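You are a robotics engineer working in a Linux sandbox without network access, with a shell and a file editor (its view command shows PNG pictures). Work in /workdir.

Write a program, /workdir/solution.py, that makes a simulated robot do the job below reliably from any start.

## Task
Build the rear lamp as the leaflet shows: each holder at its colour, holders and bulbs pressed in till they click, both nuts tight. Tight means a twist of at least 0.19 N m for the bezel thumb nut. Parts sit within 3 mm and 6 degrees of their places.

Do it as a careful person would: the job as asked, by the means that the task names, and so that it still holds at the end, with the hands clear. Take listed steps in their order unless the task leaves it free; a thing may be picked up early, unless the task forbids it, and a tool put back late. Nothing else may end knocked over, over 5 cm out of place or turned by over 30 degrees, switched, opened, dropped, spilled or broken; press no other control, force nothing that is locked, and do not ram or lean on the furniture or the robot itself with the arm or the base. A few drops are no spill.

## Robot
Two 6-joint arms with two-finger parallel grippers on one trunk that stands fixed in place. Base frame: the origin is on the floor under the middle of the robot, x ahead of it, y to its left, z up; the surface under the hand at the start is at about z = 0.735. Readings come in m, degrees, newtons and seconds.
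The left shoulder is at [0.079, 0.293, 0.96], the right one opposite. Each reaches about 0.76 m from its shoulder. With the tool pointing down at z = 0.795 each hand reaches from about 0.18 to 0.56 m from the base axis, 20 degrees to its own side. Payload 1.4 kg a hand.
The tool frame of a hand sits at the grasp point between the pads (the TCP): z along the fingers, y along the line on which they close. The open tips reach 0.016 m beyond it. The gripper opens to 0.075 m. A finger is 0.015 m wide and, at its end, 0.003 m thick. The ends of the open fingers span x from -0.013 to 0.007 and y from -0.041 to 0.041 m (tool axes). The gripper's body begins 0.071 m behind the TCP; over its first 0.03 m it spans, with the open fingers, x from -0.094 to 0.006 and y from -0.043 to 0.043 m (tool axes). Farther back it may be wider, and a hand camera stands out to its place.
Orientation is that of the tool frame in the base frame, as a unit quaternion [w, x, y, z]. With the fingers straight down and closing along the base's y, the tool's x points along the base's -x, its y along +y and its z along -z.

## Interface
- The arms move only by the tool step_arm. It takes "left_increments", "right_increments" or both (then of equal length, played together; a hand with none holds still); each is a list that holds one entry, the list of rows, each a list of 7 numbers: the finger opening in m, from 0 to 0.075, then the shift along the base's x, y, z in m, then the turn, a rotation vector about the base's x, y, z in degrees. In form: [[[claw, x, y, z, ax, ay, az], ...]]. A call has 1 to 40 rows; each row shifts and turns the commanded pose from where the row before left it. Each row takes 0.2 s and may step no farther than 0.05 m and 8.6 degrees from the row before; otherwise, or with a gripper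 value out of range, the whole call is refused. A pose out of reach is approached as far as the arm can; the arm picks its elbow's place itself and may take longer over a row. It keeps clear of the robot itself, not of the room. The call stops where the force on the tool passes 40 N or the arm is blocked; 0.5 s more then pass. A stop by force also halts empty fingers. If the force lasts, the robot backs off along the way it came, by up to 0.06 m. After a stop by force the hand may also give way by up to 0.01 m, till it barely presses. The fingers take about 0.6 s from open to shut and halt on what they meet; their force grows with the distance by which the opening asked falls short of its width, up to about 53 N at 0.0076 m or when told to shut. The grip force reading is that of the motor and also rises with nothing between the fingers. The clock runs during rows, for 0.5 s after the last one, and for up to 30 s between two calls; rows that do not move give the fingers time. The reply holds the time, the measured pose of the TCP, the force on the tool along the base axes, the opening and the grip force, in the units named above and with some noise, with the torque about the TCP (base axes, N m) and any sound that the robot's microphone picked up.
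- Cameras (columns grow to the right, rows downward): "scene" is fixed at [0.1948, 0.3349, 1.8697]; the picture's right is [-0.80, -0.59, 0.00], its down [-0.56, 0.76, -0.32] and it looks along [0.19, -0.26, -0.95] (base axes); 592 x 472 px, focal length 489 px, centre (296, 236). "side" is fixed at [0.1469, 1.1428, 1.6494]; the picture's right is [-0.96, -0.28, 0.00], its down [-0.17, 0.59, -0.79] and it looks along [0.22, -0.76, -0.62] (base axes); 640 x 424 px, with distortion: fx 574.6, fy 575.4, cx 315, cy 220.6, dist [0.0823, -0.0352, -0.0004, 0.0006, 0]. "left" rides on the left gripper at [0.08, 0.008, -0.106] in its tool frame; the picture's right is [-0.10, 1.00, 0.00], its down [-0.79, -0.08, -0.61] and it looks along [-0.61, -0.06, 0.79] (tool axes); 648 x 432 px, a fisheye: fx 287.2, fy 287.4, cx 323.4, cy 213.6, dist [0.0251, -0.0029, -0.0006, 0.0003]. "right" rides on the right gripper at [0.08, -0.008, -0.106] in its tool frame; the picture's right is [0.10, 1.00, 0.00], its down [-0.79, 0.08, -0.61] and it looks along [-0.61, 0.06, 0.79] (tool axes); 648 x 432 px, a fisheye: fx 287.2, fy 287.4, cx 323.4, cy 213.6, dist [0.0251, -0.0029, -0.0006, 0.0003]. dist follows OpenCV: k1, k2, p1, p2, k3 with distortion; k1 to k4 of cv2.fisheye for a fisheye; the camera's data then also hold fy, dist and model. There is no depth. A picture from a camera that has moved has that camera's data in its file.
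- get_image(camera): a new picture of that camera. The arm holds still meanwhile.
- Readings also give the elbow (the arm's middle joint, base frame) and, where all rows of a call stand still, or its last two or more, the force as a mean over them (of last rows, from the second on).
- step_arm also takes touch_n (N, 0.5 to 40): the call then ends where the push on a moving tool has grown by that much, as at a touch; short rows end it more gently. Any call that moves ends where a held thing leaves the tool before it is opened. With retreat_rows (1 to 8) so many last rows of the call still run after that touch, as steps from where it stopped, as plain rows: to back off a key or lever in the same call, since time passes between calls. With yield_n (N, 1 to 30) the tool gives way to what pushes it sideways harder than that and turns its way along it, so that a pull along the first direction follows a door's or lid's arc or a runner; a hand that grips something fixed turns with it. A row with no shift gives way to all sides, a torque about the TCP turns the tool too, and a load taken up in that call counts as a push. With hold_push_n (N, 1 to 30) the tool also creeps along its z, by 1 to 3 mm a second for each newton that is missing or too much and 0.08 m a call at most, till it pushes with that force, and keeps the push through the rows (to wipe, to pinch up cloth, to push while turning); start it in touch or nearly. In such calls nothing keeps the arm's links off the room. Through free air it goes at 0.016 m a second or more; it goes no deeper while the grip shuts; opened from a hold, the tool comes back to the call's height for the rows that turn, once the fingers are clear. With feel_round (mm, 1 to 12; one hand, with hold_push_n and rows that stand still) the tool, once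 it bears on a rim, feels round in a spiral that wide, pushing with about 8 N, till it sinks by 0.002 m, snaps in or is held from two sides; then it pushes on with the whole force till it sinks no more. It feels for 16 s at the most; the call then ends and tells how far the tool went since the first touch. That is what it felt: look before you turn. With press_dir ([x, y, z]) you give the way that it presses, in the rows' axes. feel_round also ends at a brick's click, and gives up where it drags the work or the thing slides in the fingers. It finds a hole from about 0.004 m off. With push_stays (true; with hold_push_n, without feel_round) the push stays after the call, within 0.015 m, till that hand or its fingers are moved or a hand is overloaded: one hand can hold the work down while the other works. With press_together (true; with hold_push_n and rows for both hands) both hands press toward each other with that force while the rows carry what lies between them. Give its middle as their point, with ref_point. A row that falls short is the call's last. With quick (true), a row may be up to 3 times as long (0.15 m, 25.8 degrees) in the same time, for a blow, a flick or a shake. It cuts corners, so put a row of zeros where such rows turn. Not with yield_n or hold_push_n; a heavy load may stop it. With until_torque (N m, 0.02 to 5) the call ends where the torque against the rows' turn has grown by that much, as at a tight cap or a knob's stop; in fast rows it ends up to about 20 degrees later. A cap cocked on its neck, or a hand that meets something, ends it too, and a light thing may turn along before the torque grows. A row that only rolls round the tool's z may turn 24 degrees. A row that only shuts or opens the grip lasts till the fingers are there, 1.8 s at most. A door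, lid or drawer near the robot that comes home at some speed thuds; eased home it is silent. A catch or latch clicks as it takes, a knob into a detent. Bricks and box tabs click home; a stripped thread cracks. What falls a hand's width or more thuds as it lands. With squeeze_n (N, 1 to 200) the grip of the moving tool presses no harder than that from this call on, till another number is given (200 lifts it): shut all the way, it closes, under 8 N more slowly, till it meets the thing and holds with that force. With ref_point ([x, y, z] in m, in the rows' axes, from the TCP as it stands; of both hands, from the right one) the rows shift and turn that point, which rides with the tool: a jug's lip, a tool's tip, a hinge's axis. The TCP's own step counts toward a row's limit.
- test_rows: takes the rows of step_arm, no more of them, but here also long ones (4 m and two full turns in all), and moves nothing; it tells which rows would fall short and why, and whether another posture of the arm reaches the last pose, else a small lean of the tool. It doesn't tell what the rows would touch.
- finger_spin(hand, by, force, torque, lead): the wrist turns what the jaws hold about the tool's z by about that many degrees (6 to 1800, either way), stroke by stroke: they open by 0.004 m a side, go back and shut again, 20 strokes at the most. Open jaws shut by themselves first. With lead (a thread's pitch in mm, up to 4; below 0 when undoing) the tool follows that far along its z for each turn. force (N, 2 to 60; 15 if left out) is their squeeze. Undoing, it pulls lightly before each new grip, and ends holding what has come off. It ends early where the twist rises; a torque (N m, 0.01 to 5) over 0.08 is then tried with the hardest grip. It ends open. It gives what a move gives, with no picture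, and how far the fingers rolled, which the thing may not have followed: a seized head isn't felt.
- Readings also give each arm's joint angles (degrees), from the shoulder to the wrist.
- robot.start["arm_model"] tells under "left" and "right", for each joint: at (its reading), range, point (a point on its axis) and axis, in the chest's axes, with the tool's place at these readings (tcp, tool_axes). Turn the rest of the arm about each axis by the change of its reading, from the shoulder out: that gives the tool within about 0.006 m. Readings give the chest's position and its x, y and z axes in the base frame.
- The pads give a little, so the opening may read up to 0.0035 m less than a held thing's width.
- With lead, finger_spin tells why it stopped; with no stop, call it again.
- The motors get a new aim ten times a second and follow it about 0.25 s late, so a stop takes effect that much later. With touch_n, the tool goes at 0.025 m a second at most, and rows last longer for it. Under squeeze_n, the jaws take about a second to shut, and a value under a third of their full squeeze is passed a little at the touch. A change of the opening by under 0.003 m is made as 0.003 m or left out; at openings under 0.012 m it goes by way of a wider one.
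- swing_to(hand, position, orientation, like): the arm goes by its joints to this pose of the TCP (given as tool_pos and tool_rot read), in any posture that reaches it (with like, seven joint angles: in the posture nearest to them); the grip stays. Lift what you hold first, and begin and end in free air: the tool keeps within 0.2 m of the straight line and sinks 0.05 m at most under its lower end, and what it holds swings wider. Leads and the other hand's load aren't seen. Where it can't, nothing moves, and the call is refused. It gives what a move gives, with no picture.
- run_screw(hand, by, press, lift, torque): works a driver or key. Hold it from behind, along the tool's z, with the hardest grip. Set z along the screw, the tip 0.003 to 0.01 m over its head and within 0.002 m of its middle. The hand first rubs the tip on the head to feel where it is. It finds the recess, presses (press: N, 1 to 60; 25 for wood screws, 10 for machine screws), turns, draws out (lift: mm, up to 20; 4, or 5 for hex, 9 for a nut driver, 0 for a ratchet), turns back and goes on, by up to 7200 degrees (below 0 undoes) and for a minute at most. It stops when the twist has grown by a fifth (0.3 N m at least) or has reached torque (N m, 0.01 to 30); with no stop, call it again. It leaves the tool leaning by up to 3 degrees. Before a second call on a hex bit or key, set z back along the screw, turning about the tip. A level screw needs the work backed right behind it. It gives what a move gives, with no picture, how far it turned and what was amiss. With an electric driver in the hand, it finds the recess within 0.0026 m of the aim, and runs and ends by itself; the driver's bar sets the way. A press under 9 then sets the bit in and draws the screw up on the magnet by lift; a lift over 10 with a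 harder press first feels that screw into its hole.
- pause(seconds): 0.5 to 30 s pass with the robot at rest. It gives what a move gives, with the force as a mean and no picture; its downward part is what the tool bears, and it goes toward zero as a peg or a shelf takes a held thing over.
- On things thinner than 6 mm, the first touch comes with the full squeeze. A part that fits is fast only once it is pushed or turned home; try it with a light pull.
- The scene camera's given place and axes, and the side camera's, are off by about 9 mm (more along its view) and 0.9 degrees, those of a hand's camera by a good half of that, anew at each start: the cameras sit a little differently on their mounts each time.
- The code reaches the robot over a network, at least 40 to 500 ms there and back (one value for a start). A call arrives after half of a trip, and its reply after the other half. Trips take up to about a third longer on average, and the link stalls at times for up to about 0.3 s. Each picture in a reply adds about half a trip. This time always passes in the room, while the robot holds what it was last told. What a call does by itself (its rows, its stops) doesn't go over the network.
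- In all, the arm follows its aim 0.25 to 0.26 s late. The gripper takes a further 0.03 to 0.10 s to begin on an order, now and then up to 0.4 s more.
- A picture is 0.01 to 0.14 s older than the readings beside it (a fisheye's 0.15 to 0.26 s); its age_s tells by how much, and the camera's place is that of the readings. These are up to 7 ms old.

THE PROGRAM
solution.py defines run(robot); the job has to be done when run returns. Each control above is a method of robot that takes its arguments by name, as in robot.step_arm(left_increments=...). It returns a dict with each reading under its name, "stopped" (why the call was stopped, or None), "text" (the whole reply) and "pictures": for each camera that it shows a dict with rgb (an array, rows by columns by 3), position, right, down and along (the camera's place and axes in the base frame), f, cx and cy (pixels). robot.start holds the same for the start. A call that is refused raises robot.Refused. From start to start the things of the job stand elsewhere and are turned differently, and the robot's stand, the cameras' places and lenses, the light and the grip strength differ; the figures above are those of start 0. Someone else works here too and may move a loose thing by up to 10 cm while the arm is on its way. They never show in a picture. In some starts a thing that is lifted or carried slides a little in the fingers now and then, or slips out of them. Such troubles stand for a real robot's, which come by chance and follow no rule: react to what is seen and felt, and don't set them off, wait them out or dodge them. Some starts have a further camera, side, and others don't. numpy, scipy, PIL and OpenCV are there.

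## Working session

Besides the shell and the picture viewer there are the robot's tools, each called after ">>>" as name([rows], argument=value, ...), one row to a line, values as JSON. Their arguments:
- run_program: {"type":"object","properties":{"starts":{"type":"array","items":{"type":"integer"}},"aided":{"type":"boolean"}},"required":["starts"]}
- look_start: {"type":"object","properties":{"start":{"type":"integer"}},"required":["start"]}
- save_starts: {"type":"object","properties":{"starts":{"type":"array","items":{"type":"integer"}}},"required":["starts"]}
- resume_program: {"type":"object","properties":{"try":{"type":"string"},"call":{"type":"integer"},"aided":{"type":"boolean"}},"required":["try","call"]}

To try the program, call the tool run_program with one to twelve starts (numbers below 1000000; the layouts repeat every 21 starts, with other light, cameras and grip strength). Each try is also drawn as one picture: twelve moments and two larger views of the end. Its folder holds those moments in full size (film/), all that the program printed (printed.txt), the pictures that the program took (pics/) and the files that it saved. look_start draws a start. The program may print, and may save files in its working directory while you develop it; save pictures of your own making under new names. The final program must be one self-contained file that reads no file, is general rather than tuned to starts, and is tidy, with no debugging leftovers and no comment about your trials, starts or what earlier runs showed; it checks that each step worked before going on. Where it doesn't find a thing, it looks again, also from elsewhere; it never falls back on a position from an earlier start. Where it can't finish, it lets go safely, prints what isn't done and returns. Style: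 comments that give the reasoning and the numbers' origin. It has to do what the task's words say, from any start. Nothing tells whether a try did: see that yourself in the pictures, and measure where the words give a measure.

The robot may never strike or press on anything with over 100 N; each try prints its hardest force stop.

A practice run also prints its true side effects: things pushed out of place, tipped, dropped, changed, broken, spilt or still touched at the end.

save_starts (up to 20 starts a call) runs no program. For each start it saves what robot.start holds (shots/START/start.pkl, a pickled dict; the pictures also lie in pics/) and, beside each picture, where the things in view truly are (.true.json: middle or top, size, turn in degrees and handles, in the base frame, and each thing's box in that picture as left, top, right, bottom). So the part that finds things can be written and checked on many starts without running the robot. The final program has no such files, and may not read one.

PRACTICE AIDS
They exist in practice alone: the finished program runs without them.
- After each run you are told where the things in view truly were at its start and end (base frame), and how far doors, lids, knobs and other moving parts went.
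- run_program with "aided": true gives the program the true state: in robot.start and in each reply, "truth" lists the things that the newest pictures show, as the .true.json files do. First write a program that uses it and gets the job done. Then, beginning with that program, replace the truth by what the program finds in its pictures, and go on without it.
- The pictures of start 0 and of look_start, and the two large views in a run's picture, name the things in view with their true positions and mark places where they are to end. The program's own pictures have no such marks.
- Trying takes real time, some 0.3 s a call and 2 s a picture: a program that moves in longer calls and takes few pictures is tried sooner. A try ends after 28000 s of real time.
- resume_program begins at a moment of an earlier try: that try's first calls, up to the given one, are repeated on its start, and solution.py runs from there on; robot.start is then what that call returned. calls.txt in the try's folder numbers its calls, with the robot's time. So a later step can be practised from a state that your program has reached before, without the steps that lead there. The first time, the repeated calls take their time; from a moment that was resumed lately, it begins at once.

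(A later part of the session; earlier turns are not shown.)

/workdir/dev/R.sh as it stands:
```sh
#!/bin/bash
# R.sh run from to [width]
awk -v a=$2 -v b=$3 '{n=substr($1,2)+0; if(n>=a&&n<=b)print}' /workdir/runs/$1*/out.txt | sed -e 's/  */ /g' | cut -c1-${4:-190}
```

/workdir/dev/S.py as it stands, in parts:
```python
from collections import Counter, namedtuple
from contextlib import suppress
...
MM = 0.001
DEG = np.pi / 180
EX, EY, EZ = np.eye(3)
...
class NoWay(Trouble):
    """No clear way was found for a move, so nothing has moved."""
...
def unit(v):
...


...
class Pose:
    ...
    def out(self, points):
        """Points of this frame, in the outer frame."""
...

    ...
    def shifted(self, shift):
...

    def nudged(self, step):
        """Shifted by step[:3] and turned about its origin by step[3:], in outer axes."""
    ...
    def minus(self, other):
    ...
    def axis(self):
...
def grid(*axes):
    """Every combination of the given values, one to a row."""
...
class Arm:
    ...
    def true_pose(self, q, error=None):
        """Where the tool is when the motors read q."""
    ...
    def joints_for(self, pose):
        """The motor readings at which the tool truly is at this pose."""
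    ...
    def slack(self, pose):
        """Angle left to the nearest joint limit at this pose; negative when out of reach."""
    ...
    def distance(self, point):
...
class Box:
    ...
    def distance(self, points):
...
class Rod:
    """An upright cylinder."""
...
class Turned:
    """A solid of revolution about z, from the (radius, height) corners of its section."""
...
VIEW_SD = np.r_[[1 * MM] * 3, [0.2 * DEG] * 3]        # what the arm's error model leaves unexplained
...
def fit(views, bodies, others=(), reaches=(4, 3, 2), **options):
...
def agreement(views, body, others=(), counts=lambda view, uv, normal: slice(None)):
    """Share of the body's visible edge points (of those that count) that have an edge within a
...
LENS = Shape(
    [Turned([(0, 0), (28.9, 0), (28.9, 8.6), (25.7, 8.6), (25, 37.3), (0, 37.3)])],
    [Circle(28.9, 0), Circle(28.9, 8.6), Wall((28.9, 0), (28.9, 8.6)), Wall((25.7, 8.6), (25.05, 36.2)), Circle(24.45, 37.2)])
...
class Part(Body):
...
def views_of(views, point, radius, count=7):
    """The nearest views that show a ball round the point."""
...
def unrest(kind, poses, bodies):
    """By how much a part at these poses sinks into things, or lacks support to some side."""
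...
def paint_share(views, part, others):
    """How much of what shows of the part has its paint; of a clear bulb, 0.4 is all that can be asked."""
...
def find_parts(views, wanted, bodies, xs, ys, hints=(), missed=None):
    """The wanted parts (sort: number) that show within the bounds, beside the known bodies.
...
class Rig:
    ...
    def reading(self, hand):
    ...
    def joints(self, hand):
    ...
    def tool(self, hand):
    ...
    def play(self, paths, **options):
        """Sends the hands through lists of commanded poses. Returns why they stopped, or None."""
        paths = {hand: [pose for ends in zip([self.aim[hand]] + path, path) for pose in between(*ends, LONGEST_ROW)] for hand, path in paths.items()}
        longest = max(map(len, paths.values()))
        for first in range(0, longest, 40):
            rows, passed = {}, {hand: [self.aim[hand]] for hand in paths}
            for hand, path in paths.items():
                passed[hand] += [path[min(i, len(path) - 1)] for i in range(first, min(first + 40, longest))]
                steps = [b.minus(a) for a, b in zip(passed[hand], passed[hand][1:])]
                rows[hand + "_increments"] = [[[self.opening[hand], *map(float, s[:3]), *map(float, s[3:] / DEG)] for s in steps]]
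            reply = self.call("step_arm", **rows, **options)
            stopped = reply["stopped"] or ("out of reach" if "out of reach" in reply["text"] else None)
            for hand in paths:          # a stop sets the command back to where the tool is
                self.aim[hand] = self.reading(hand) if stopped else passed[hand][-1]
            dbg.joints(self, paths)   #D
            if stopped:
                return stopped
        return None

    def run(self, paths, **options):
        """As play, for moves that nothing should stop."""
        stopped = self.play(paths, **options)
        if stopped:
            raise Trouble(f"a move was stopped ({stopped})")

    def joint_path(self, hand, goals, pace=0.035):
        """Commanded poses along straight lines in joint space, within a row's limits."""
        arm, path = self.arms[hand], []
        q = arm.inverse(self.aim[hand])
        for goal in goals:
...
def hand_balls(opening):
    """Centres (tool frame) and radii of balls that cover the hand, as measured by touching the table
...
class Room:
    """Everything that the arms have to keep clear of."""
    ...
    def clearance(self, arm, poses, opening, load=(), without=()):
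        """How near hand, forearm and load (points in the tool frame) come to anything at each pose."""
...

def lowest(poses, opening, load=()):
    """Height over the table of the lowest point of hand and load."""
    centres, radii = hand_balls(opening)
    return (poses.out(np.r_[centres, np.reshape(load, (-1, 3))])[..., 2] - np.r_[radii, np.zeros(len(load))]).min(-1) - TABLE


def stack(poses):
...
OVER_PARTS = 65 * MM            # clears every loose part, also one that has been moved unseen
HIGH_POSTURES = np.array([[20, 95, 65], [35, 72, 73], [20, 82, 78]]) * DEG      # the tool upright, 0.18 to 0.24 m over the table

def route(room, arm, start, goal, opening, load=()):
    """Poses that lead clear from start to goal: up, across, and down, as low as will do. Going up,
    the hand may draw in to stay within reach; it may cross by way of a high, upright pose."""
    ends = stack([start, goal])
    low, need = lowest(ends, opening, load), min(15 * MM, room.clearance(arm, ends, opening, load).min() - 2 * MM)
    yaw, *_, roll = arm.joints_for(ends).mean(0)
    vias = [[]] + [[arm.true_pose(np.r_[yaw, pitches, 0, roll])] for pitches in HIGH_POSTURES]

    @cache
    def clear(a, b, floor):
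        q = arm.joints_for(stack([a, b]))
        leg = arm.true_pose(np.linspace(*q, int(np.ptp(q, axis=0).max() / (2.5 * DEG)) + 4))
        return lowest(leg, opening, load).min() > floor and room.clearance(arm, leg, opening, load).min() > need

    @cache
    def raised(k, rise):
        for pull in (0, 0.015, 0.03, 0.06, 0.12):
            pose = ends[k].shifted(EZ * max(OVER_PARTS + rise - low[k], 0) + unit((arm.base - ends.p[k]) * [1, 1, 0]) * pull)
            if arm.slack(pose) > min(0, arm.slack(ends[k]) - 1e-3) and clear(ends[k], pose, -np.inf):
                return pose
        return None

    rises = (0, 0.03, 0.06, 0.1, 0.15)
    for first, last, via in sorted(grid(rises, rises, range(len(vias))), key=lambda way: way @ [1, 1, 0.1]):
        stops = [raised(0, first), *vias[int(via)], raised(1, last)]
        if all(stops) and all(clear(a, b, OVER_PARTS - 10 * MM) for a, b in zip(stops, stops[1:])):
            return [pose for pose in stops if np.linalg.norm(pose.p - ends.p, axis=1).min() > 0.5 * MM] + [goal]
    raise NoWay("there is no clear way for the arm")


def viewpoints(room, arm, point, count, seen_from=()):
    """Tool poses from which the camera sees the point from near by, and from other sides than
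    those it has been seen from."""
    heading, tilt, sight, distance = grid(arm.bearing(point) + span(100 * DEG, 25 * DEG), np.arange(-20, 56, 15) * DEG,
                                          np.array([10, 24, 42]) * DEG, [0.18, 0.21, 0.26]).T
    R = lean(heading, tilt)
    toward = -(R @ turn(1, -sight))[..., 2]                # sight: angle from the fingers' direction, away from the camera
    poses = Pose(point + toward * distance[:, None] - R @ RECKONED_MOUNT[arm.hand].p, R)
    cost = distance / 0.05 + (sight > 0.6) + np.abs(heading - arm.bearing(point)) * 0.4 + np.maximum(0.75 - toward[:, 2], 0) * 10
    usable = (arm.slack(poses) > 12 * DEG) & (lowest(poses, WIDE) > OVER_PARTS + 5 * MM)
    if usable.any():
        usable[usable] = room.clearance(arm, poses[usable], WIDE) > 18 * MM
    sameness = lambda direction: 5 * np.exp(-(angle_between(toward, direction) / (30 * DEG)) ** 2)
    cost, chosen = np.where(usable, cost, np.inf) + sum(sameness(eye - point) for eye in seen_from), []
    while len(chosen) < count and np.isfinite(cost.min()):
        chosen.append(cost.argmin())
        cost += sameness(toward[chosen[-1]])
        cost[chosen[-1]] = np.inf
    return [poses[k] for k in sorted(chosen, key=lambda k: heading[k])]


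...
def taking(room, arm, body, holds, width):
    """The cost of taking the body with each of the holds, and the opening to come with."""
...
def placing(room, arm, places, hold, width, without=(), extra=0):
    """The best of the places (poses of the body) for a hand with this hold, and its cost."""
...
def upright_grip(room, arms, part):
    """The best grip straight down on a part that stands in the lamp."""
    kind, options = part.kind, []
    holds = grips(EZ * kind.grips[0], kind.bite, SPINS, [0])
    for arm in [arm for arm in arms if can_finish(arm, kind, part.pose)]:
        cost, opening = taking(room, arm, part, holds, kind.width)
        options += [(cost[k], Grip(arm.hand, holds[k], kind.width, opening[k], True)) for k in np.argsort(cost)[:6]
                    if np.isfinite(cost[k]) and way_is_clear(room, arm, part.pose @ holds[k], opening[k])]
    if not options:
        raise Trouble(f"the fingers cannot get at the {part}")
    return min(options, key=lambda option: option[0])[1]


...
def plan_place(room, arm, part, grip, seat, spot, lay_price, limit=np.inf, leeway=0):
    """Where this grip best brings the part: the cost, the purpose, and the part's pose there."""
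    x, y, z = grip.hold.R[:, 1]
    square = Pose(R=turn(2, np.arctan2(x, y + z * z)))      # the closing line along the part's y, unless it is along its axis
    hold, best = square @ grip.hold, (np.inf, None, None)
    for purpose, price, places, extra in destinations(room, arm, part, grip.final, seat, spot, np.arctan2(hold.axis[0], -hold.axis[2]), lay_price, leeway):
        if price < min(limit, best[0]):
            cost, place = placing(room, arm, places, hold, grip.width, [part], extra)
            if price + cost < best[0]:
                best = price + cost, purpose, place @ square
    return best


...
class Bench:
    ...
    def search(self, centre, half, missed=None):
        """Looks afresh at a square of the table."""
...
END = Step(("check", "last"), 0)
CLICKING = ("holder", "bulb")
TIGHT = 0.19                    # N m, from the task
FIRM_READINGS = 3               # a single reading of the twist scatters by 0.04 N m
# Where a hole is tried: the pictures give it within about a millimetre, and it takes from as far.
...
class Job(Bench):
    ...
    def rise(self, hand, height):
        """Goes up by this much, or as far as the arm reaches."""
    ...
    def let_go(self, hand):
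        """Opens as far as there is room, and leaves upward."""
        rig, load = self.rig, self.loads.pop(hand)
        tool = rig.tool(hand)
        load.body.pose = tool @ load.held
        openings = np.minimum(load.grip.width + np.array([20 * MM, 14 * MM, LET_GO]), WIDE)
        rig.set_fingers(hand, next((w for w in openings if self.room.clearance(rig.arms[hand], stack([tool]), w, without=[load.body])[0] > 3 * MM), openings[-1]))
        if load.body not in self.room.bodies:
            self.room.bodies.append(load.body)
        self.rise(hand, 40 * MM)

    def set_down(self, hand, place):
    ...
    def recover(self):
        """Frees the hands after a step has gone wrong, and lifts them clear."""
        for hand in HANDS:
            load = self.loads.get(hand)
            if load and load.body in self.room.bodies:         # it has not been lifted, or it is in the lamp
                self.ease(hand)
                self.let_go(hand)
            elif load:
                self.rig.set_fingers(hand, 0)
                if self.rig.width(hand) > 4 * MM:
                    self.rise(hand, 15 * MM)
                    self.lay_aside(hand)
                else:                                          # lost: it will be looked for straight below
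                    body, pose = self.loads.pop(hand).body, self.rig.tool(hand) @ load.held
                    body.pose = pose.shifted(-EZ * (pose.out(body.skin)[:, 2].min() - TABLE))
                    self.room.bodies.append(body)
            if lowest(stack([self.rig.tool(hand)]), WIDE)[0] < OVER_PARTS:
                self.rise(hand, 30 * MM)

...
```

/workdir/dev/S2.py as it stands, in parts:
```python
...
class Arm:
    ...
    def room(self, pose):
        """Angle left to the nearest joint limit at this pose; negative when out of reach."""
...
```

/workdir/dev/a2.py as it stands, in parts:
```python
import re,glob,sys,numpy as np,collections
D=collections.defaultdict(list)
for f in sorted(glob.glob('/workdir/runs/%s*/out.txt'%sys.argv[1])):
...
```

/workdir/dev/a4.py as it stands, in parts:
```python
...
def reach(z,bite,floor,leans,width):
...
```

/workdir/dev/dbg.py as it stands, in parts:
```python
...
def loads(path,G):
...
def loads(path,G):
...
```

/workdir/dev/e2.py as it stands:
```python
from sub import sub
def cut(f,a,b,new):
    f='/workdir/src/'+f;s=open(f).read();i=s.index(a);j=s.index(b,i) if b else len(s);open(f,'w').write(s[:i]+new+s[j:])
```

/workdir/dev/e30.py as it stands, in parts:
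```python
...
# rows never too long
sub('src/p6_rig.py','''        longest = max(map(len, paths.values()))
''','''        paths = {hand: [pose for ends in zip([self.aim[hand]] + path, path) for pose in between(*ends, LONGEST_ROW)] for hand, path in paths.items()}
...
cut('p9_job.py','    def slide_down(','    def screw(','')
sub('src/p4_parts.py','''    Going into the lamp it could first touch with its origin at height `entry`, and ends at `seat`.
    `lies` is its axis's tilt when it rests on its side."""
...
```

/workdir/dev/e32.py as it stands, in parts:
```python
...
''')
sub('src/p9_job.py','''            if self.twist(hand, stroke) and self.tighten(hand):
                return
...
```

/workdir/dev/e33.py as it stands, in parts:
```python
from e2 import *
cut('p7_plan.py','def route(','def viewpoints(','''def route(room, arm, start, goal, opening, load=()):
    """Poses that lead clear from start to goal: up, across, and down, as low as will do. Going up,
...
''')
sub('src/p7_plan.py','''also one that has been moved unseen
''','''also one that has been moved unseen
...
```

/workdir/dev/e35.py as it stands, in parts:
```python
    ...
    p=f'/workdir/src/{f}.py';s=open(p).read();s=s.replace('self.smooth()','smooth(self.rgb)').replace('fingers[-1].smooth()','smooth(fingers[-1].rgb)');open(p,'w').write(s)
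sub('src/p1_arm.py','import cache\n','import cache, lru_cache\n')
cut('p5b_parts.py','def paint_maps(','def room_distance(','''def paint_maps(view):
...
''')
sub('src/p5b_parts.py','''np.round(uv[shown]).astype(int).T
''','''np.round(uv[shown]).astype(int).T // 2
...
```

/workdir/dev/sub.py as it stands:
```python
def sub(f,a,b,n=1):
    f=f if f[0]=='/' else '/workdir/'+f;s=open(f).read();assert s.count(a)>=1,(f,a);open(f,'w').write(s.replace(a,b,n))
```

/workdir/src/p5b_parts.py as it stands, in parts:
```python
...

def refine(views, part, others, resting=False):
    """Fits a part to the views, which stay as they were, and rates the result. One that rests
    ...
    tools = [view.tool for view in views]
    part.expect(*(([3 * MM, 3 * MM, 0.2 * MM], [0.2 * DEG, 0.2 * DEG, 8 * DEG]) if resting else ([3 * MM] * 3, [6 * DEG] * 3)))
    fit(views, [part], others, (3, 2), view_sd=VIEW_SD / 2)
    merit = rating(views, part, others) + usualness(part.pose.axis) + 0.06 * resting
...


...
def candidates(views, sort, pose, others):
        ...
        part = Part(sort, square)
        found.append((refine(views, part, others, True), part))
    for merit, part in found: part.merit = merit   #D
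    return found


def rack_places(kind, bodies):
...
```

```bash
cd /workdir/dev && cat > e40.py <<'EOF'
from e2 import *
cut('p7_plan.py','def route(','def viewpoints(','''def route(room, arm, start, goal, opening, load=()):
    """Poses that lead clear from start to goal: up, across, and down, as low as will do. Going up, the
    hand may draw in to stay within reach, but comes no nearer to anything than it is at that end.
    It crosses with a good margin, if need be by way of a high, upright pose."""
    ends = stack([start, goal])
    low, tight = lowest(ends, opening, load), np.minimum(room.clearance(arm, ends, opening, load) - 2 * MM, 15 * MM)
    yaw, *_, roll = arm.joints_for(ends).mean(0)
    vias = [[]] + [[arm.true_pose(np.r_[yaw, pitches, 0, roll])] for pitches in HIGH_POSTURES]

    @cache
    def margin(a, b, floor):
        q = arm.joints_for(stack([a, b]))
        leg = arm.true_pose(np.linspace(*q, int(np.ptp(q, axis=0).max() / (2 * DEG)) + 4))
        return room.clearance(arm, leg, opening, load).min() if lowest(leg, opening, load).min() > floor else -np.inf

    @cache
    def raised(k, rise, pull):
        pose = ends[k].shifted(EZ * max(OVER_PARTS + rise - low[k], 0) + unit((arm.base - ends.p[k]) * [1, 1, 0]) * pull)
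        return pose, margin(ends[k], pose, -np.inf) if arm.slack(pose) > min(0, arm.slack(ends[k]) - 1e-3) else -np.inf

    def above(k, rise, need):
        return next((pose for pose, gap in (raised(k, rise, pull) for pull in (0, 0.015, 0.03, 0.06, 0.12)) if gap > min(need, tight[k])), None)

    rises = (0, 0.03, 0.06, 0.1, 0.15)
    for need in (15 * MM, 8 * MM, 3 * MM):
        for first, last, via in sorted(grid(rises, rises, range(len(vias))), key=lambda way: way @ [1, 1, 0.1]):
            stops = [above(0, first, need), *vias[int(via)], above(1, last, need)]
            if all(stops) and all(margin(a, b, OVER_PARTS - 10 * MM) > need for a, b in zip(stops, stops[1:])):
                if need < 15 * MM: log("narrow way", need / MM)   #D
                return [pose for pose in stops if np.linalg.norm(pose.p - ends.p, axis=1).min() > 0.5 * MM] + [goal]
    raise NoWay("there is no clear way for the arm")


''')
sub('src/p7_plan.py','''def lowest(poses''','''def cramped(poses):
    """What speaks against pressing at these poses: a press is commanded some 30 mm beyond its pose,
    and the robot does not follow a command that comes near its own body."""
    centres, radii = hand_balls(0.02)
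    return np.maximum(4 - ((poses.out(centres)[..., 0] - radii).min(-1) - Room.DECK_EDGE) / (12 * MM), 0) ** 2


def lowest(poses''')
sub('src/p7_plan.py','''        cost, opening = taking(room, arm, part, holds, kind.width)
        options''','''        cost, opening = taking(room, arm, part, holds, kind.width)
        cost += cramped(part.pose @ holds)
        options''')
sub('src/p7_plan.py','''            cost, place = placing(room, arm, places, hold, grip.width, [part], extra)
''','''            pressed = purpose == "home" and part.kind.name in CLICKING
            cost, place = placing(room, arm, places, hold, grip.width, [part], extra + pressed * cramped(places @ hold))
''')
sub('src/p9_job.py','''CLICKING = ("holder", "bulb")
''','')
sub('src/p4_parts.py','''
STOCK = ''','''CLICKING = ("holder", "bulb")

STOCK = ''')
sub('src/p6_rig.py','''            stopped = reply["stopped"] or ("out of reach" if "out of reach" in reply["text"] else None)
            for hand in paths:          # a stop sets the command back to where the tool is
                self.aim[hand] = self.reading(hand) if stopped else passed[hand][-1]
            dbg.joints(self, paths)   #D
            if stopped:
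                return stopped
        return None
''','''            stopped = reply["stopped"] or ("out of reach" if "out of reach" in reply["text"] else None)
            for hand in paths:
                self.aim[hand] = self.aim_after_stop(hand, passed[hand]) if stopped else passed[hand][-1]
            dbg.joints(self, paths)   #D
            if stopped:
                return stopped
        return None

    def aim_after_stop(self, hand, passed):
        """A stop sets the command back to where the tool is. A row out of reach leaves it that much
        short of the row as the reply says, which under a press is still well beyond the tool."""
        short = re.search(r"out of reach.*?row (\\d+).*?short by ([\\d.]+) m and ([\\d.]+)", self.reply["text"])
        if self.reply["stopped"] or not short:
            return self.reading(hand)
        asked = passed[int(short[1])]
        gap = self.reading(hand).minus(asked).reshape(2, 3)
        return asked.nudged((unit(gap) * np.minimum(np.linalg.norm(gap, axis=1), [float(short[2]), float(short[3]) * DEG])[:, None]).ravel())
''')
sub('src/p1_arm.py','from collections','import re\nfrom collections')
sub('src/p9_job.py','''                    self.rise(hand, 15 * MM)
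''','''                    self.rise(hand, 40 * MM)
''')
sub('src/p4_parts.py','''    [Turned([(0, 0), (28.9, 0), (28.9, 8.6), (25.7, 8.6), (25, 37.3), (0, 37.3)])],''','''    [Turned([(25.6, 0), (28.9, 0), (28.9, 8.6), (25.7, 8.6), (25, 37.3), (0, 37.3), (0, 35), (23, 35), (23, 6), (25.6, 6)]),
     Rod(24, (0, 36))],                 # the hollow counts as solid for everything but what the lens rests on''')
EOF
python3 e40.py && cat build.py && head -c 600 S.py; cd .. && python3 dev/build.py dev; grep -n "TROUBLE\|SEAT ('lens\|found.*lens" runs/034_start217/out.txt | cut -c1-200 | tail -22; ls runs/034_start21[569]/stock/*.pkl | awk -F/ '{printf "%s/%s ", $2, $4}' | sed 's/034_start//g; s/.pkl//g'
```

```text
"""build.py -> dev/S.py (with #D lines);  build.py dev -> also solution.py with the #D lines;  build.py final -> solution.py without"""
import glob,sys,re
def source(): return ''.join(open(f).read() for f in sorted(glob.glob('/workdir/src/p*.py')))
if __name__=='__main__':
    s=source();open('/workdir/dev/S.py','w').write(s)
    if sys.argv[1:]==['dev']: open('/workdir/solution.py','w').write(s.rstrip()+'\n')
    if sys.argv[1:]==['final']: open('/workdir/solution.py','w').write(re.sub(r'\n{4,}','\n\n\n',''.join(l for l in s.splitlines(True) if not l.rstrip().endswith('#D'))).rstrip()+'\n')
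from collections import Counter, namedtuple
from contextlib import suppress
from functools import cache, lru_cache

import cv2
import numpy as np
from scipy import ndimage
from scipy.spatial.transform import Rotation
import sys; sys.path.insert(0, "/workdir/dev"); import dbg; from dbg import log, snap, s6   #D

MM = 0.001
DEG = np.pi / 180
EX, EY, EZ = np.eye(3)
TABLE = 0.735                       # height of the work top (task sheet)
HANDS = ("left", "right")
SIDE = {"left": 1.0, "right": -1.0}


class Trouble(Exception):
    """A step did not work; the caller looks again and retries, or give5:[155]   found red lens [526.49 362.77 762.53] tilt 0.34 merit 0.96
8:[155]   found red lens [559.59 585.86 762.44] tilt 0.48 merit 0.92
9:[155]   found amber lens [527.61 513.98 762.41] tilt 0.35 merit 0.91
11:[155]   found clear lens [624.28 339.96 753.5 ] tilt 0.43 merit 0.86
470:[946]   found amber lens [527.42 514.66 762.48] tilt 0.16 merit 0.84 [-0.19  0.68  0.07]
495:[977] SEAT ('lens', 'amber') -102 1 [  0.15  -0.05 -12.64  -1.04   0.51  -0.03] 0.25
497:[990] SEAT ('lens', 'amber') -102 6 [ -0.07  -0.23 -11.7   -0.81  -0.46  -0.23] 0.15
498:[990] TROUBLE a lens does not sit right
503:[1308]   found red lens [559.03 586.7  762.42] tilt 0.24 merit 0.98 [ 32.54 223.93  -0.1 ]
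504:[1308]   found red lens [526.53 362.27 762.39] tilt 0.29 merit 0.93 [ 0.04 -0.5  -0.14]
505:[1308]   found clear lens [624.31 340.05 753.27] tilt 0.25 merit 0.75 [ 0.03  0.09 -0.23]
508:[1316] TROUBLE no amber lens is to be found
512:[1601]   found red lens [526.69 362.12 762.73] tilt 0.07 merit 1.01 [ -32.34 -224.58    0.3 ]
513:[1601]   found red lens [559.15 586.04 762.55] tilt 0.34 merit 0.98 [ 0.12 -0.66  0.13]
514:[1601]   found clear lens [624.25 339.68 753.43] tilt 0.32 merit 0.87 [-0.05 -0.37  0.16]
517:[1609] TROUBLE no amber lens is to be found
215/1011 215/1048 215/1136 215/1145 215/1185 215/1193 215/1260 215/1268 215/1331 215/1339 215/1404 215/1412 215/1478 215/1486 215/153 215/1554 215/1562 215/1629 215/1637 215/1675 215/1709 215/1747 215/1755 215/1919 215/1948 215/1992 215/217 215/248 215/275 215/312 215/339 215/368 215/409 215/436 215/464 215/508 215/561 215/601 215/642 215/681 215/732 215/775 215/805 215/868 215/916 215/977 216/1147 216/1156 216/1198 216/1438 216/1446 216/1480 216/1517 216/153 216/1553 216/1654 216/1663 216/1837 216/1865 216/1910 216/219 216/261 216/300 216/331 216/362 216/405 216/460 216/506 216/547 216/598 216/653 216/695 216/723 216/775 216/836 216/866 216/938 216/973 219/1005 219/1045 219/1205 219/1446 219/1455 219/1490 219/155 219/1741 219/1750 219/1786 219/2036 219/2045 219/222 219/259 219/302 219/332 219/361 219/399 219/456 219/503 219/553 219/597 219/650 219/693 219/735 219/857 219/926 219/961 
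```

```bash
cd /workdir && grep -h "MOVED.*lens" runs/034_start21[5679]/out.txt | grep -v "tilt [012] " | cut -c1-150; cd dev; cat > a5.py <<'EOF'
import S,dbg,sys,cv2
from S import *
for f in sys.argv[1:]:
    s,n=f.split('/');a=dbg.loads(f'/workdir/runs/034_start{s}/stock/{n}.pkl',vars(S));views,wanted,bodies=a[:3]
    for b in [*bodies,*a[5]]:
        if isinstance(b,Part): b.skin=b.kind.skin
    if len(views)>30 or a[3][0]>0.33: continue
    find_parts.log=[]
    F=find_parts(*a)
    print(f,len(views),np.round(a[3],2),np.round(a[4],2),[k for k,v in wanted.items() if v>0])
    def show(tag,p):
        near=views_of(views,p.middle,p.kind.width/2);o=[b for b in bodies if b.distance(p.middle)<0.06]
        print('  ',tag,p,(p.middle*1000).round(1),'tilt %.0f merit %.2f agree %.2f paint %.2f unrest %.1f n %d'%(np.arccos(p.pose.axis[2])/DEG,p.merit,agreement(near,p,o)[0],paint_share(near,p,o),unrest(p.kind,p.pose,o)/MM,len(near)))
    for p in F: show('F',p)
    for p in sorted([p for p in find_parts.log if p not in F and p.kind.name=='lens'],key=lambda p:-p.merit)[:1]: show('-',p)
EOF
python3 a5.py 217/1032 217/1040 217/1316 215/1136 215/1145 215/1185 215/1260 215/1331 216/1147 216/1156 216/1446 219/1005 219/1045 219/1205 219/1455
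```

```text
[1092]    MOVED red lens [0.289, 0.041, 0.795] tilt 23 yaw 38.00
[1217]    MOVED red lens [0.289, 0.036, 0.828] tilt 4 yaw 147.00
[1288]    MOVED red lens [0.3, 0.036, 0.822] tilt 25 yaw -115.00
[1359]    MOVED red lens [0.302, 0.038, 0.832] tilt 4 yaw 59.00
[1435]    MOVED red lens [0.287, 0.034, 0.825] tilt 14 yaw 48.00
[1509]    MOVED red lens [0.286, 0.041, 0.826] tilt 4 yaw -177.00
[1584]    MOVED red lens [0.294, 0.042, 0.795] tilt 14 yaw 47.00
[1584]    MOVED red lens [0.299, 0.036, 0.826] tilt 14 yaw -43.00
[1105]    MOVED amber lens [0.303, 0.111, 0.795] tilt 25 yaw -87.00
[991]    MOVED amber lens [0.273, 0.127, 0.795] tilt 19 yaw -43.00
[1167]    MOVED red lens [0.301, -0.028, 0.794] tilt 24 yaw 158.00
[1751]    MOVED red lens [0.307, -0.022, 0.793] tilt 26 yaw 145.00
217/1032 13 [0.16 0.37] [-0.17  0.05] []
217/1040 4 [0.23 0.32] [0.07 0.16] [('lens', 'amber')]
   F amber lens [265.4 123.1 792.7] tilt 15 merit 0.56 agree 0.43 paint 0.66 unrest 1.8 n 4
   - amber lens [274.4 117.6 793.1] tilt 0 merit 0.32 agree 0.13 paint 0.68 unrest 0.6 n 4
217/1316 4 [0.23 0.32] [0.07 0.16] [('lens', 'amber')]
   - amber lens [264.8 122.  791.8] tilt 14 merit 0.49 agree 0.36 paint 0.62 unrest 1.6 n 4
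215/1136 15 [0.18 0.4 ] [-0.2   0.02] []
215/1145 4 [0.25 0.34] [-0.01  0.08] [('lens', 'red')]
   - red lens [290.1  36.3 793.6] tilt 27 merit 0.50 agree 0.37 paint 0.84 unrest 2.0 n 4
215/1185 19 [0.16 0.44] [-0.11  0.17] [('lens', 'red')]
   F red lens [290.6  37.  793.9] tilt 26 merit 0.65 agree 0.50 paint 0.90 unrest 1.6 n 7
   - red lens [299.1  30.7 793.8] tilt 0 merit 0.34 agree 0.17 paint 0.86 unrest 0.2 n 7
215/1260 10 [0.17 0.39] [-0.08  0.14] [('lens', 'red')]
   F red lens [288.8  36.5 794.9] tilt 27 merit 0.55 agree 0.40 paint 0.91 unrest 1.8 n 7
   - red lens [299.1  30.  793.6] tilt 0 merit 0.39 agree 0.18 paint 0.85 unrest 0.4 n 6
215/1331 10 [0.19 0.41] [-0.08  0.14] [('lens', 'red')]
   - red lens [287.1  36.6 793.2] tilt 27 merit 0.51 agree 0.41 paint 0.85 unrest 2.5 n 7
216/1147 14 [0.18 0.4 ] [-0.19  0.03] []
216/1156 4 [0.26 0.35] [0.05 0.14] [('lens', 'amber')]
   F amber lens [294.4 108.1 793.5] tilt 26 merit 0.60 agree 0.59 paint 0.51 unrest 0.4 n 3
   - amber lens [301.1  98.4 793.6] tilt 0 merit 0.33 agree 0.14 paint 0.59 unrest 0.0 n 4
216/1446 4 [0.26 0.35] [0.05 0.14] [('lens', 'amber')]
   F amber lens [303.8 107.  794. ] tilt 15 merit 0.75 agree 0.62 paint 0.84 unrest 0.8 n 4
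   - amber lens [301.   98.7 793.1] tilt 0 merit 0.36 agree 0.15 paint 0.83 unrest 0.6 n 4
219/1205 12 [0.18 0.4 ] [-0.2   0.02] [('lens', 'red')]
   F red lens [291.3 -27.5 791.2] tilt 27 merit 0.59 agree 0.46 paint 0.90 unrest 1.4 n 7
   - red lens [300.4 -35.3 799.4] tilt 0 merit 0.40 agree 0.18 paint 0.80 unrest 0.2 n 7
219/1455 4 [0.26 0.35] [-0.08  0.01] [('lens', 'red')]
   F red lens [290.4 -28.9 792.4] tilt 27 merit 0.60 agree 0.42 paint 0.93 unrest 2.0 n 4
   - red lens [300.3 -35.4 793.1] tilt 0 merit 0.39 agree 0.14 paint 0.87 unrest 0.6 n 4
```

```bash
cd /workdir/dev && python3 a1.py ../runs/034_start217/stock/1040.pkl 0.267 0.122 0.79 | tail -9; cp ../tmp/m.png ../tmp/m1.png; python3 a1.py ../runs/034_start215/stock/1145.pkl 0.29 0.036 0.79 | tail -3; cp ../tmp/m.png ../tmp/m2.png; grep "MOVED rear" ../runs/034_start217/out.txt | tail -1;  grep "plate" ../runs/034_start217/out.txt | tail -1
```

```text
['BOARD'] [483.  476.8 735. ] -90.1 1.0
['RACK'] [ 477.4 -253.   735. ] -90.0 0.87
['LEAFLET'] [624.5  15.6 735. ] -90.0 0.12
['REST'] [562.5 111.6 735. ] -90.0 0.59
amber lens [265.4 123.1 792.7] tilt 15 merit 0.56 agree 0.43 paint 0.66 unrest 1.8 n 4
near
amber lens [265.4 123.1 792.7] tilt 15 merit 0.56 agree 0.43 paint 0.66 unrest 1.8 n 4
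amber lens [274.4 117.6 793.1] tilt 0 merit 0.32 agree 0.13 paint 0.68 unrest 0.6 n 4
amber lens [274.5 117.4 792.8] tilt 1 merit 0.27 agree 0.12 paint 0.70 unrest 1.2 n 4
red lens [290.1  36.3 793.6] tilt 27 merit 0.50 agree 0.37 paint 0.84 unrest 2.0 n 4
red lens [299.   30.7 793.6] tilt 0 merit 0.36 agree 0.13 paint 0.88 unrest 0.0 n 4
red lens [299.1  30.6 793.7] tilt 1 merit 0.31 agree 0.16 paint 0.85 unrest 0.2 n 4
[1330] plate 6 0.69 [273.01  15.51 735.  ] -90.66 [0.49 0.66 0.48 0.09 0.09 0.06]
```

View /workdir/tmp/m1.png

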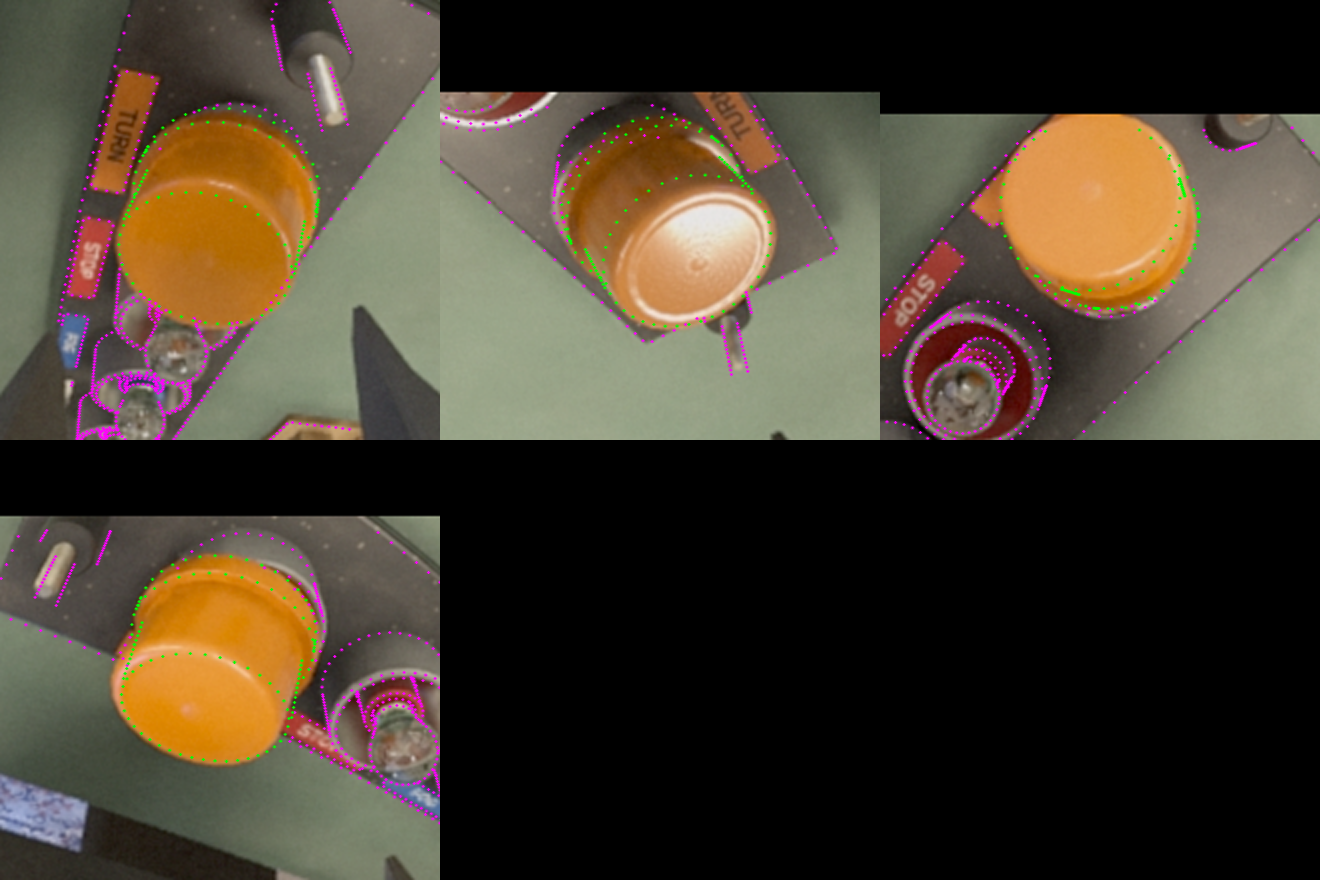

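```bash
cd /workdir/dev && cat > e41.py <<'EOF'
from e2 import *
sub('src/p5b_parts.py','''def refine(views, part, others, resting=False):''','''def refine(views, part, others, resting=False, reaches=(3, 2)):''')
sub('src/p5b_parts.py','''    fit(views, [part], others, (3, 2), view_sd=VIEW_SD / 2)''','''    fit(views, [part], others, reaches, view_sd=VIEW_SD / 2)''')
sub('src/p5b_parts.py','''        found.append((refine(views, part, others, True), part))
''','''        found.append((refine(views, part, others, True), part))
    if 0.35 < found[0][0] < 0.7 and found[0][0] >= found[-1][0]:          # askew, and perhaps farther off than the fit reaches
        part = Part(sort, free.pose)
        found.append((refine(views, part, others, reaches=(8, 6, 4, 2)), part))
''')
EOF
python3 e41.py; python3 build.py; time python3 a5.py 217/1040 217/1316 215/1145 215/1185 215/1260 215/1331  216/1156 216/1446  219/1205 219/1455 | grep -v "   -"
```

```text
217/1040 4 [0.23 0.32] [0.07 0.16] [('lens', 'amber')]
   F amber lens [265.4 123.8 793.1] tilt 19 merit 0.75 agree 0.64 paint 0.65 unrest 0.6 n 4
217/1316 4 [0.23 0.32] [0.07 0.16] [('lens', 'amber')]
   F amber lens [264.8 123.2 793.2] tilt 16 merit 0.62 agree 0.51 paint 0.62 unrest 1.4 n 4
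215/1145 4 [0.25 0.34] [-0.01  0.08] [('lens', 'red')]
   F red lens [290.9  37.1 793.8] tilt 23 merit 0.74 agree 0.56 paint 0.83 unrest 0.6 n 4
215/1185 19 [0.16 0.44] [-0.11  0.17] [('lens', 'red')]
   F red lens [290.9  38.1 794.3] tilt 23 merit 0.86 agree 0.63 paint 0.91 unrest 0.8 n 7
215/1260 10 [0.17 0.39] [-0.08  0.14] [('lens', 'red')]
   F red lens [289.2  37.1 793.6] tilt 24 merit 0.88 agree 0.71 paint 0.90 unrest 0.6 n 7
215/1331 10 [0.19 0.41] [-0.08  0.14] [('lens', 'red')]
   F red lens [287.6  37.7 793.1] tilt 24 merit 0.80 agree 0.71 paint 0.85 unrest 1.4 n 7
216/1156 4 [0.26 0.35] [0.05 0.14] [('lens', 'amber')]
   F amber lens [294.4 107.8 793.8] tilt 24 merit 0.71 agree 0.71 paint 0.52 unrest 0.6 n 3
216/1446 4 [0.26 0.35] [0.05 0.14] [('lens', 'amber')]
   F amber lens [303.8 107.  794. ] tilt 15 merit 0.75 agree 0.62 paint 0.84 unrest 0.8 n 4
219/1205 12 [0.18 0.4 ] [-0.2   0.02] [('lens', 'red')]
   F red lens [290.8 -27.2 793. ] tilt 25 merit 0.83 agree 0.64 paint 0.90 unrest 0.8 n 7
219/1455 4 [0.26 0.35] [-0.08  0.01] [('lens', 'red')]
   F red lens [290.8 -27.7 792.6] tilt 24 merit 0.89 agree 0.74 paint 0.95 unrest 0.6 n 4
real	0m18.658s
user	0m27.148s
sys	0m0.602s
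```

```bash
cd /workdir && dev/R.sh 034_start217 946 978 230; grep -E "^\[(96[6-9]|97[0-7])\]" runs/034_start217/joints.txt | cut -c1-8,60-260; ls runs/034_start217/dbg | grep -E "^09[5-7]" | tr '\n' ' '; cat dev/x4.py
```

```text
[946] found amber lens [527.42 514.66 762.48] tilt 0.16 merit 0.84 [-0.19 0.68 0.07]
[946] grip amber lens left cost 0.01 tilt 0.16 width 50.40 opening 61.40
[948] lowered 42 [-3.01 -0.59 -3.97 -0.38 0.71 -0.06] lag [ 1.26 1.53 1.43 0.48 -0.65 0.2 ]
[949] sight q [ 19.29 62.05 47.06 68.65 3.31 -98.03] 0.73 114 drift [-0.06 -1.48 0.01 0.02 0.11 -0.06] moved in tool [ 1.63 0.15 -0.06 -0.3 -0.35 -0.18]
[950] lowered 22 [ 1.45 -1.28 0.41 0.25 -0.15 -0.21] lag [-0.3 2.87 0.96 0.23 -0.47 0.41]
[951] sight q [ 19.3 62.08 50.63 63.71 3.34 -98.08] 0.71 114 drift [ 0.22 -0.62 0.22 0.05 0.09 -0.04] moved in tool [-0.49 -0.16 -0.08 0.07 -0.63 -0.02]
[956] hover 0 [ 0.24 -0.31 -1.56]
[958] lowered 0 [ 0.5 -0.72 4.17 0.03 -0.25 0.16] lag [-0.29 1.94 -1.89 0.64 -0.27 0.21]
[959] lowered 0 [ 0.64 1.43 1.6 0.25 -0.16 0.15] lag [-1.03 0.48 -3.61 0.39 -0.08 0.05]
[961] shut 49.60 of 50.40 21.10 [ 1.53 2.15 1.52 0.42 -0.3 -0.02]
[963] SLID? 0.40 0.77 [-1.69 0.11 -0.43 -0.3 0.04 0. ]
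[963] SLID
[963] in hand 0.77 [-0.19 0.11 -0.43 -0.3 0.04 0. ] TRUE d [ 6.7 2.6 -0.2] tilt 1 mine 0.7
[963] purpose home
[965] lowered 0 [-0.87 -1.41 3.69 -0.11 -0.41 -0.12] lag [-0.98 0.14 -1.97 -0.18 0.33 0.11]
[966] in hand 0.81 [ 0.15 0.18 -0.73 -0.49 -0.08 -0. ] TRUE d [ 7.9 5.2 -0.5] tilt 1 mine 0.4
[966] sight q [-33.7 9.88 127.97 39.46 2.07 91.12] 0.76 135 drift [ 0.26 0.43 0.14 -0.02 0.13 0.03] moved in tool [ 1.79 -0.26 -0.3 0.2 0.1 0.03]
[967] lowered 0 [ 0.26 -1.19 0.32 0.02 -0.08 0.09] lag [-1.3 1.44 -2.34 -0.16 0.43 0.02]
[968] in hand 0.83 [-0.04 0.25 -0.66 -0.6 -0.27 -0. ] TRUE d [7.7 4.5 0.2] tilt 1 mine 0.3
[968] sight q [-33.59 11.69 129.29 36.34 1.8 91.12] 0.80 128 drift [-0.05 0.03 -0.12 -0.01 0.04 -0.01] moved in tool [-0.29 -0.65 -0.23 -0.02 0.06 -0.15]
[971] hover 0.50 [-0.09 0.29 0.32]
[972] push 44.00 0 -> [-0.43 0.12 1.12 -0.06 0.06 -0.13] [-0.01 -0.09 0.38] 
[973] push 40.00 2.50 -> [-0.97 1.5 0.42 0.03 0.11 0.02] [-0.4 0.47 3.35] 
[974] push 40.42 0 -> [ 0.16 -0.33 0.42 -0.33 0.09 -0.15] [ 0.68 -0.82 -0.33] 
[977] sight q [-32.82 8.29 127.02 42.69 1.26 90.14] 0.76 192 drift [-0.21 -0.25 -0.14 -0.02 0.14 -0.04] moved in tool [-1.06 -0.41 0.01 0.07 -0.07 -0.3 ]
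[977] SEAT ('lens', 'amber') -102 1 [ 0.15 -0.05 -12.64 -1.04 0.51 -0.03] 0.25
[967] l  [-33.6  11.7 129.3  36.3   1.8  91.2] aim [-33.3  11.9 129.7  35.9   1.4  90.9] lag [-1.3  1.4 -2.3 -0.2  0.4  0. ] F [ 1. -0.  0.]
[969] l  [-33.5  12.1 129.6  35.6   1.7  91.1] aim [-32.9  12.2 130.2  35.2   1.1  90.5] lag [-1.2  2.4 -2.2 -0.3  0.5 -0. ] F [0. 0. 0.]
[970] l  [-32.9  12.2 129.9  35.2   1.5  90.4] aim [-32.6  12.3 130.4  34.9   0.9  90.2] lag [-2.1  1.4 -1.7 -0.3  0.6  0.1] F [ 1. -1. -0.]
[971] l  [-33.2  12.2 130.   35.1   1.5  90.7] aim [-32.9  12.3 130.4  35.    0.9  90.5] lag [-2.1  1.1 -1.5 -0.3  0.6  0.2] F [-2.  1. -0.]
[972] l  [-33.2  12.7 130.3  34.2   1.4  90.6] aim [-32.9  13.1 130.8  33.8   0.9  90.7] lag [-1.8  1.  -2.7 -0.2  0.6  0.3] F [-0. -0.  0.]
[973] l  [-33.   13.3 131.   33.1   1.5  90.6] aim [-32.9  14.1 131.5  32.9   1.4  90.6] lag [-3.9  3.2 -5.7  0.6  1.   0.1] F [-0.  0.  3.]
[974] l  [-32.8  13.2 131.   33.1   1.1  90.3] aim [-32.7  13.4 131.4  33.    0.9  90.5] lag [-2.3  1.3 -1.9  0.   0.6  0.3] F [ 1. -1. -0.]
[975] l  [-32.9  13.2 131.3  32.8   1.2  90.4] aim [-32.7  13.4 131.4  33.    0.9  90.5] lag [-1.   0.7 -0.7 -0.1  0.5  0.3] F [ 1. -0. -0.]
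[976] l  [-32.9   8.3 127.1  42.7   1.3  90.4] aim [-32.7   7.9 127.   42.9   0.9  90.4] lag [ 0.4 -0.3  2.1 -0.4  0.   0.3] F [ 0. -1. -1.]
0951_sight.jpg 0963_hand.jpg 0966_hand.jpg 0966_sight.jpg 0968_hand.jpg 0968_sight.jpg 0977_seat.jpg 0977_sight.jpg from prep import *
for s in range(106+int(sys.argv[1]),127,2):
    d=load(s);V=d['V'];B=d['B'];off=np.r_[(B[0].pose.p-d['T'][0]['centre'])[:2],0];find_parts.log=[]
    V=[v for v in V if v.q[2]>35*DEG and not (v.arm.hand=='right' and V.index(v)>41 and agreement([v],B[2])[0]<0.4)];ends=find_table_ends(V)
    import S;S.ALL=[];c0=S.candidates
    def c(*a):
        r=c0(*a);S.ALL+=[p for m,p in r];return r
    S.candidates=c;F=find_parts(V,STOCK,B,DEPTHS,ends+[0.02,-0.02]);S.candidates=c0
    o=[]
    for so in STOCK:
        tr=[p.merit for p in F if p.sort==so];fa=[(q.merit,q) for q in S.ALL if q.sort==so and not any(q.crowds(f) for f in F)]
        fa=max(fa,key=lambda x:x[0]) if fa else (0,None)
        o.append(f"{so[1][:2]}{so[0][0]} {min(tr+[9]):.2f}/{fa[0]:.2f}"+('H' if fa[1] and B[0].distance(fa[1].middle)<0.025 else ''))
    miss=[t['name'] for t in d['T'][1:] if 'bezel' not in t['name'] and min(np.linalg.norm(p.middle-off-t['centre']) for p in F)>0.012]
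    print(s,len(F),' '.join(o),miss,flush=True)
    pickle.dump(dict(B=[(b.pose.p,b.pose.R) for b in B],F=[(p.sort,p.pose.p,p.pose.R) for p in F],ends=ends,err={v.arm.hand:v.arm.error for v in V}),open(f'/workdir/tmp/layout/{s%21}.pkl','wb'))
```

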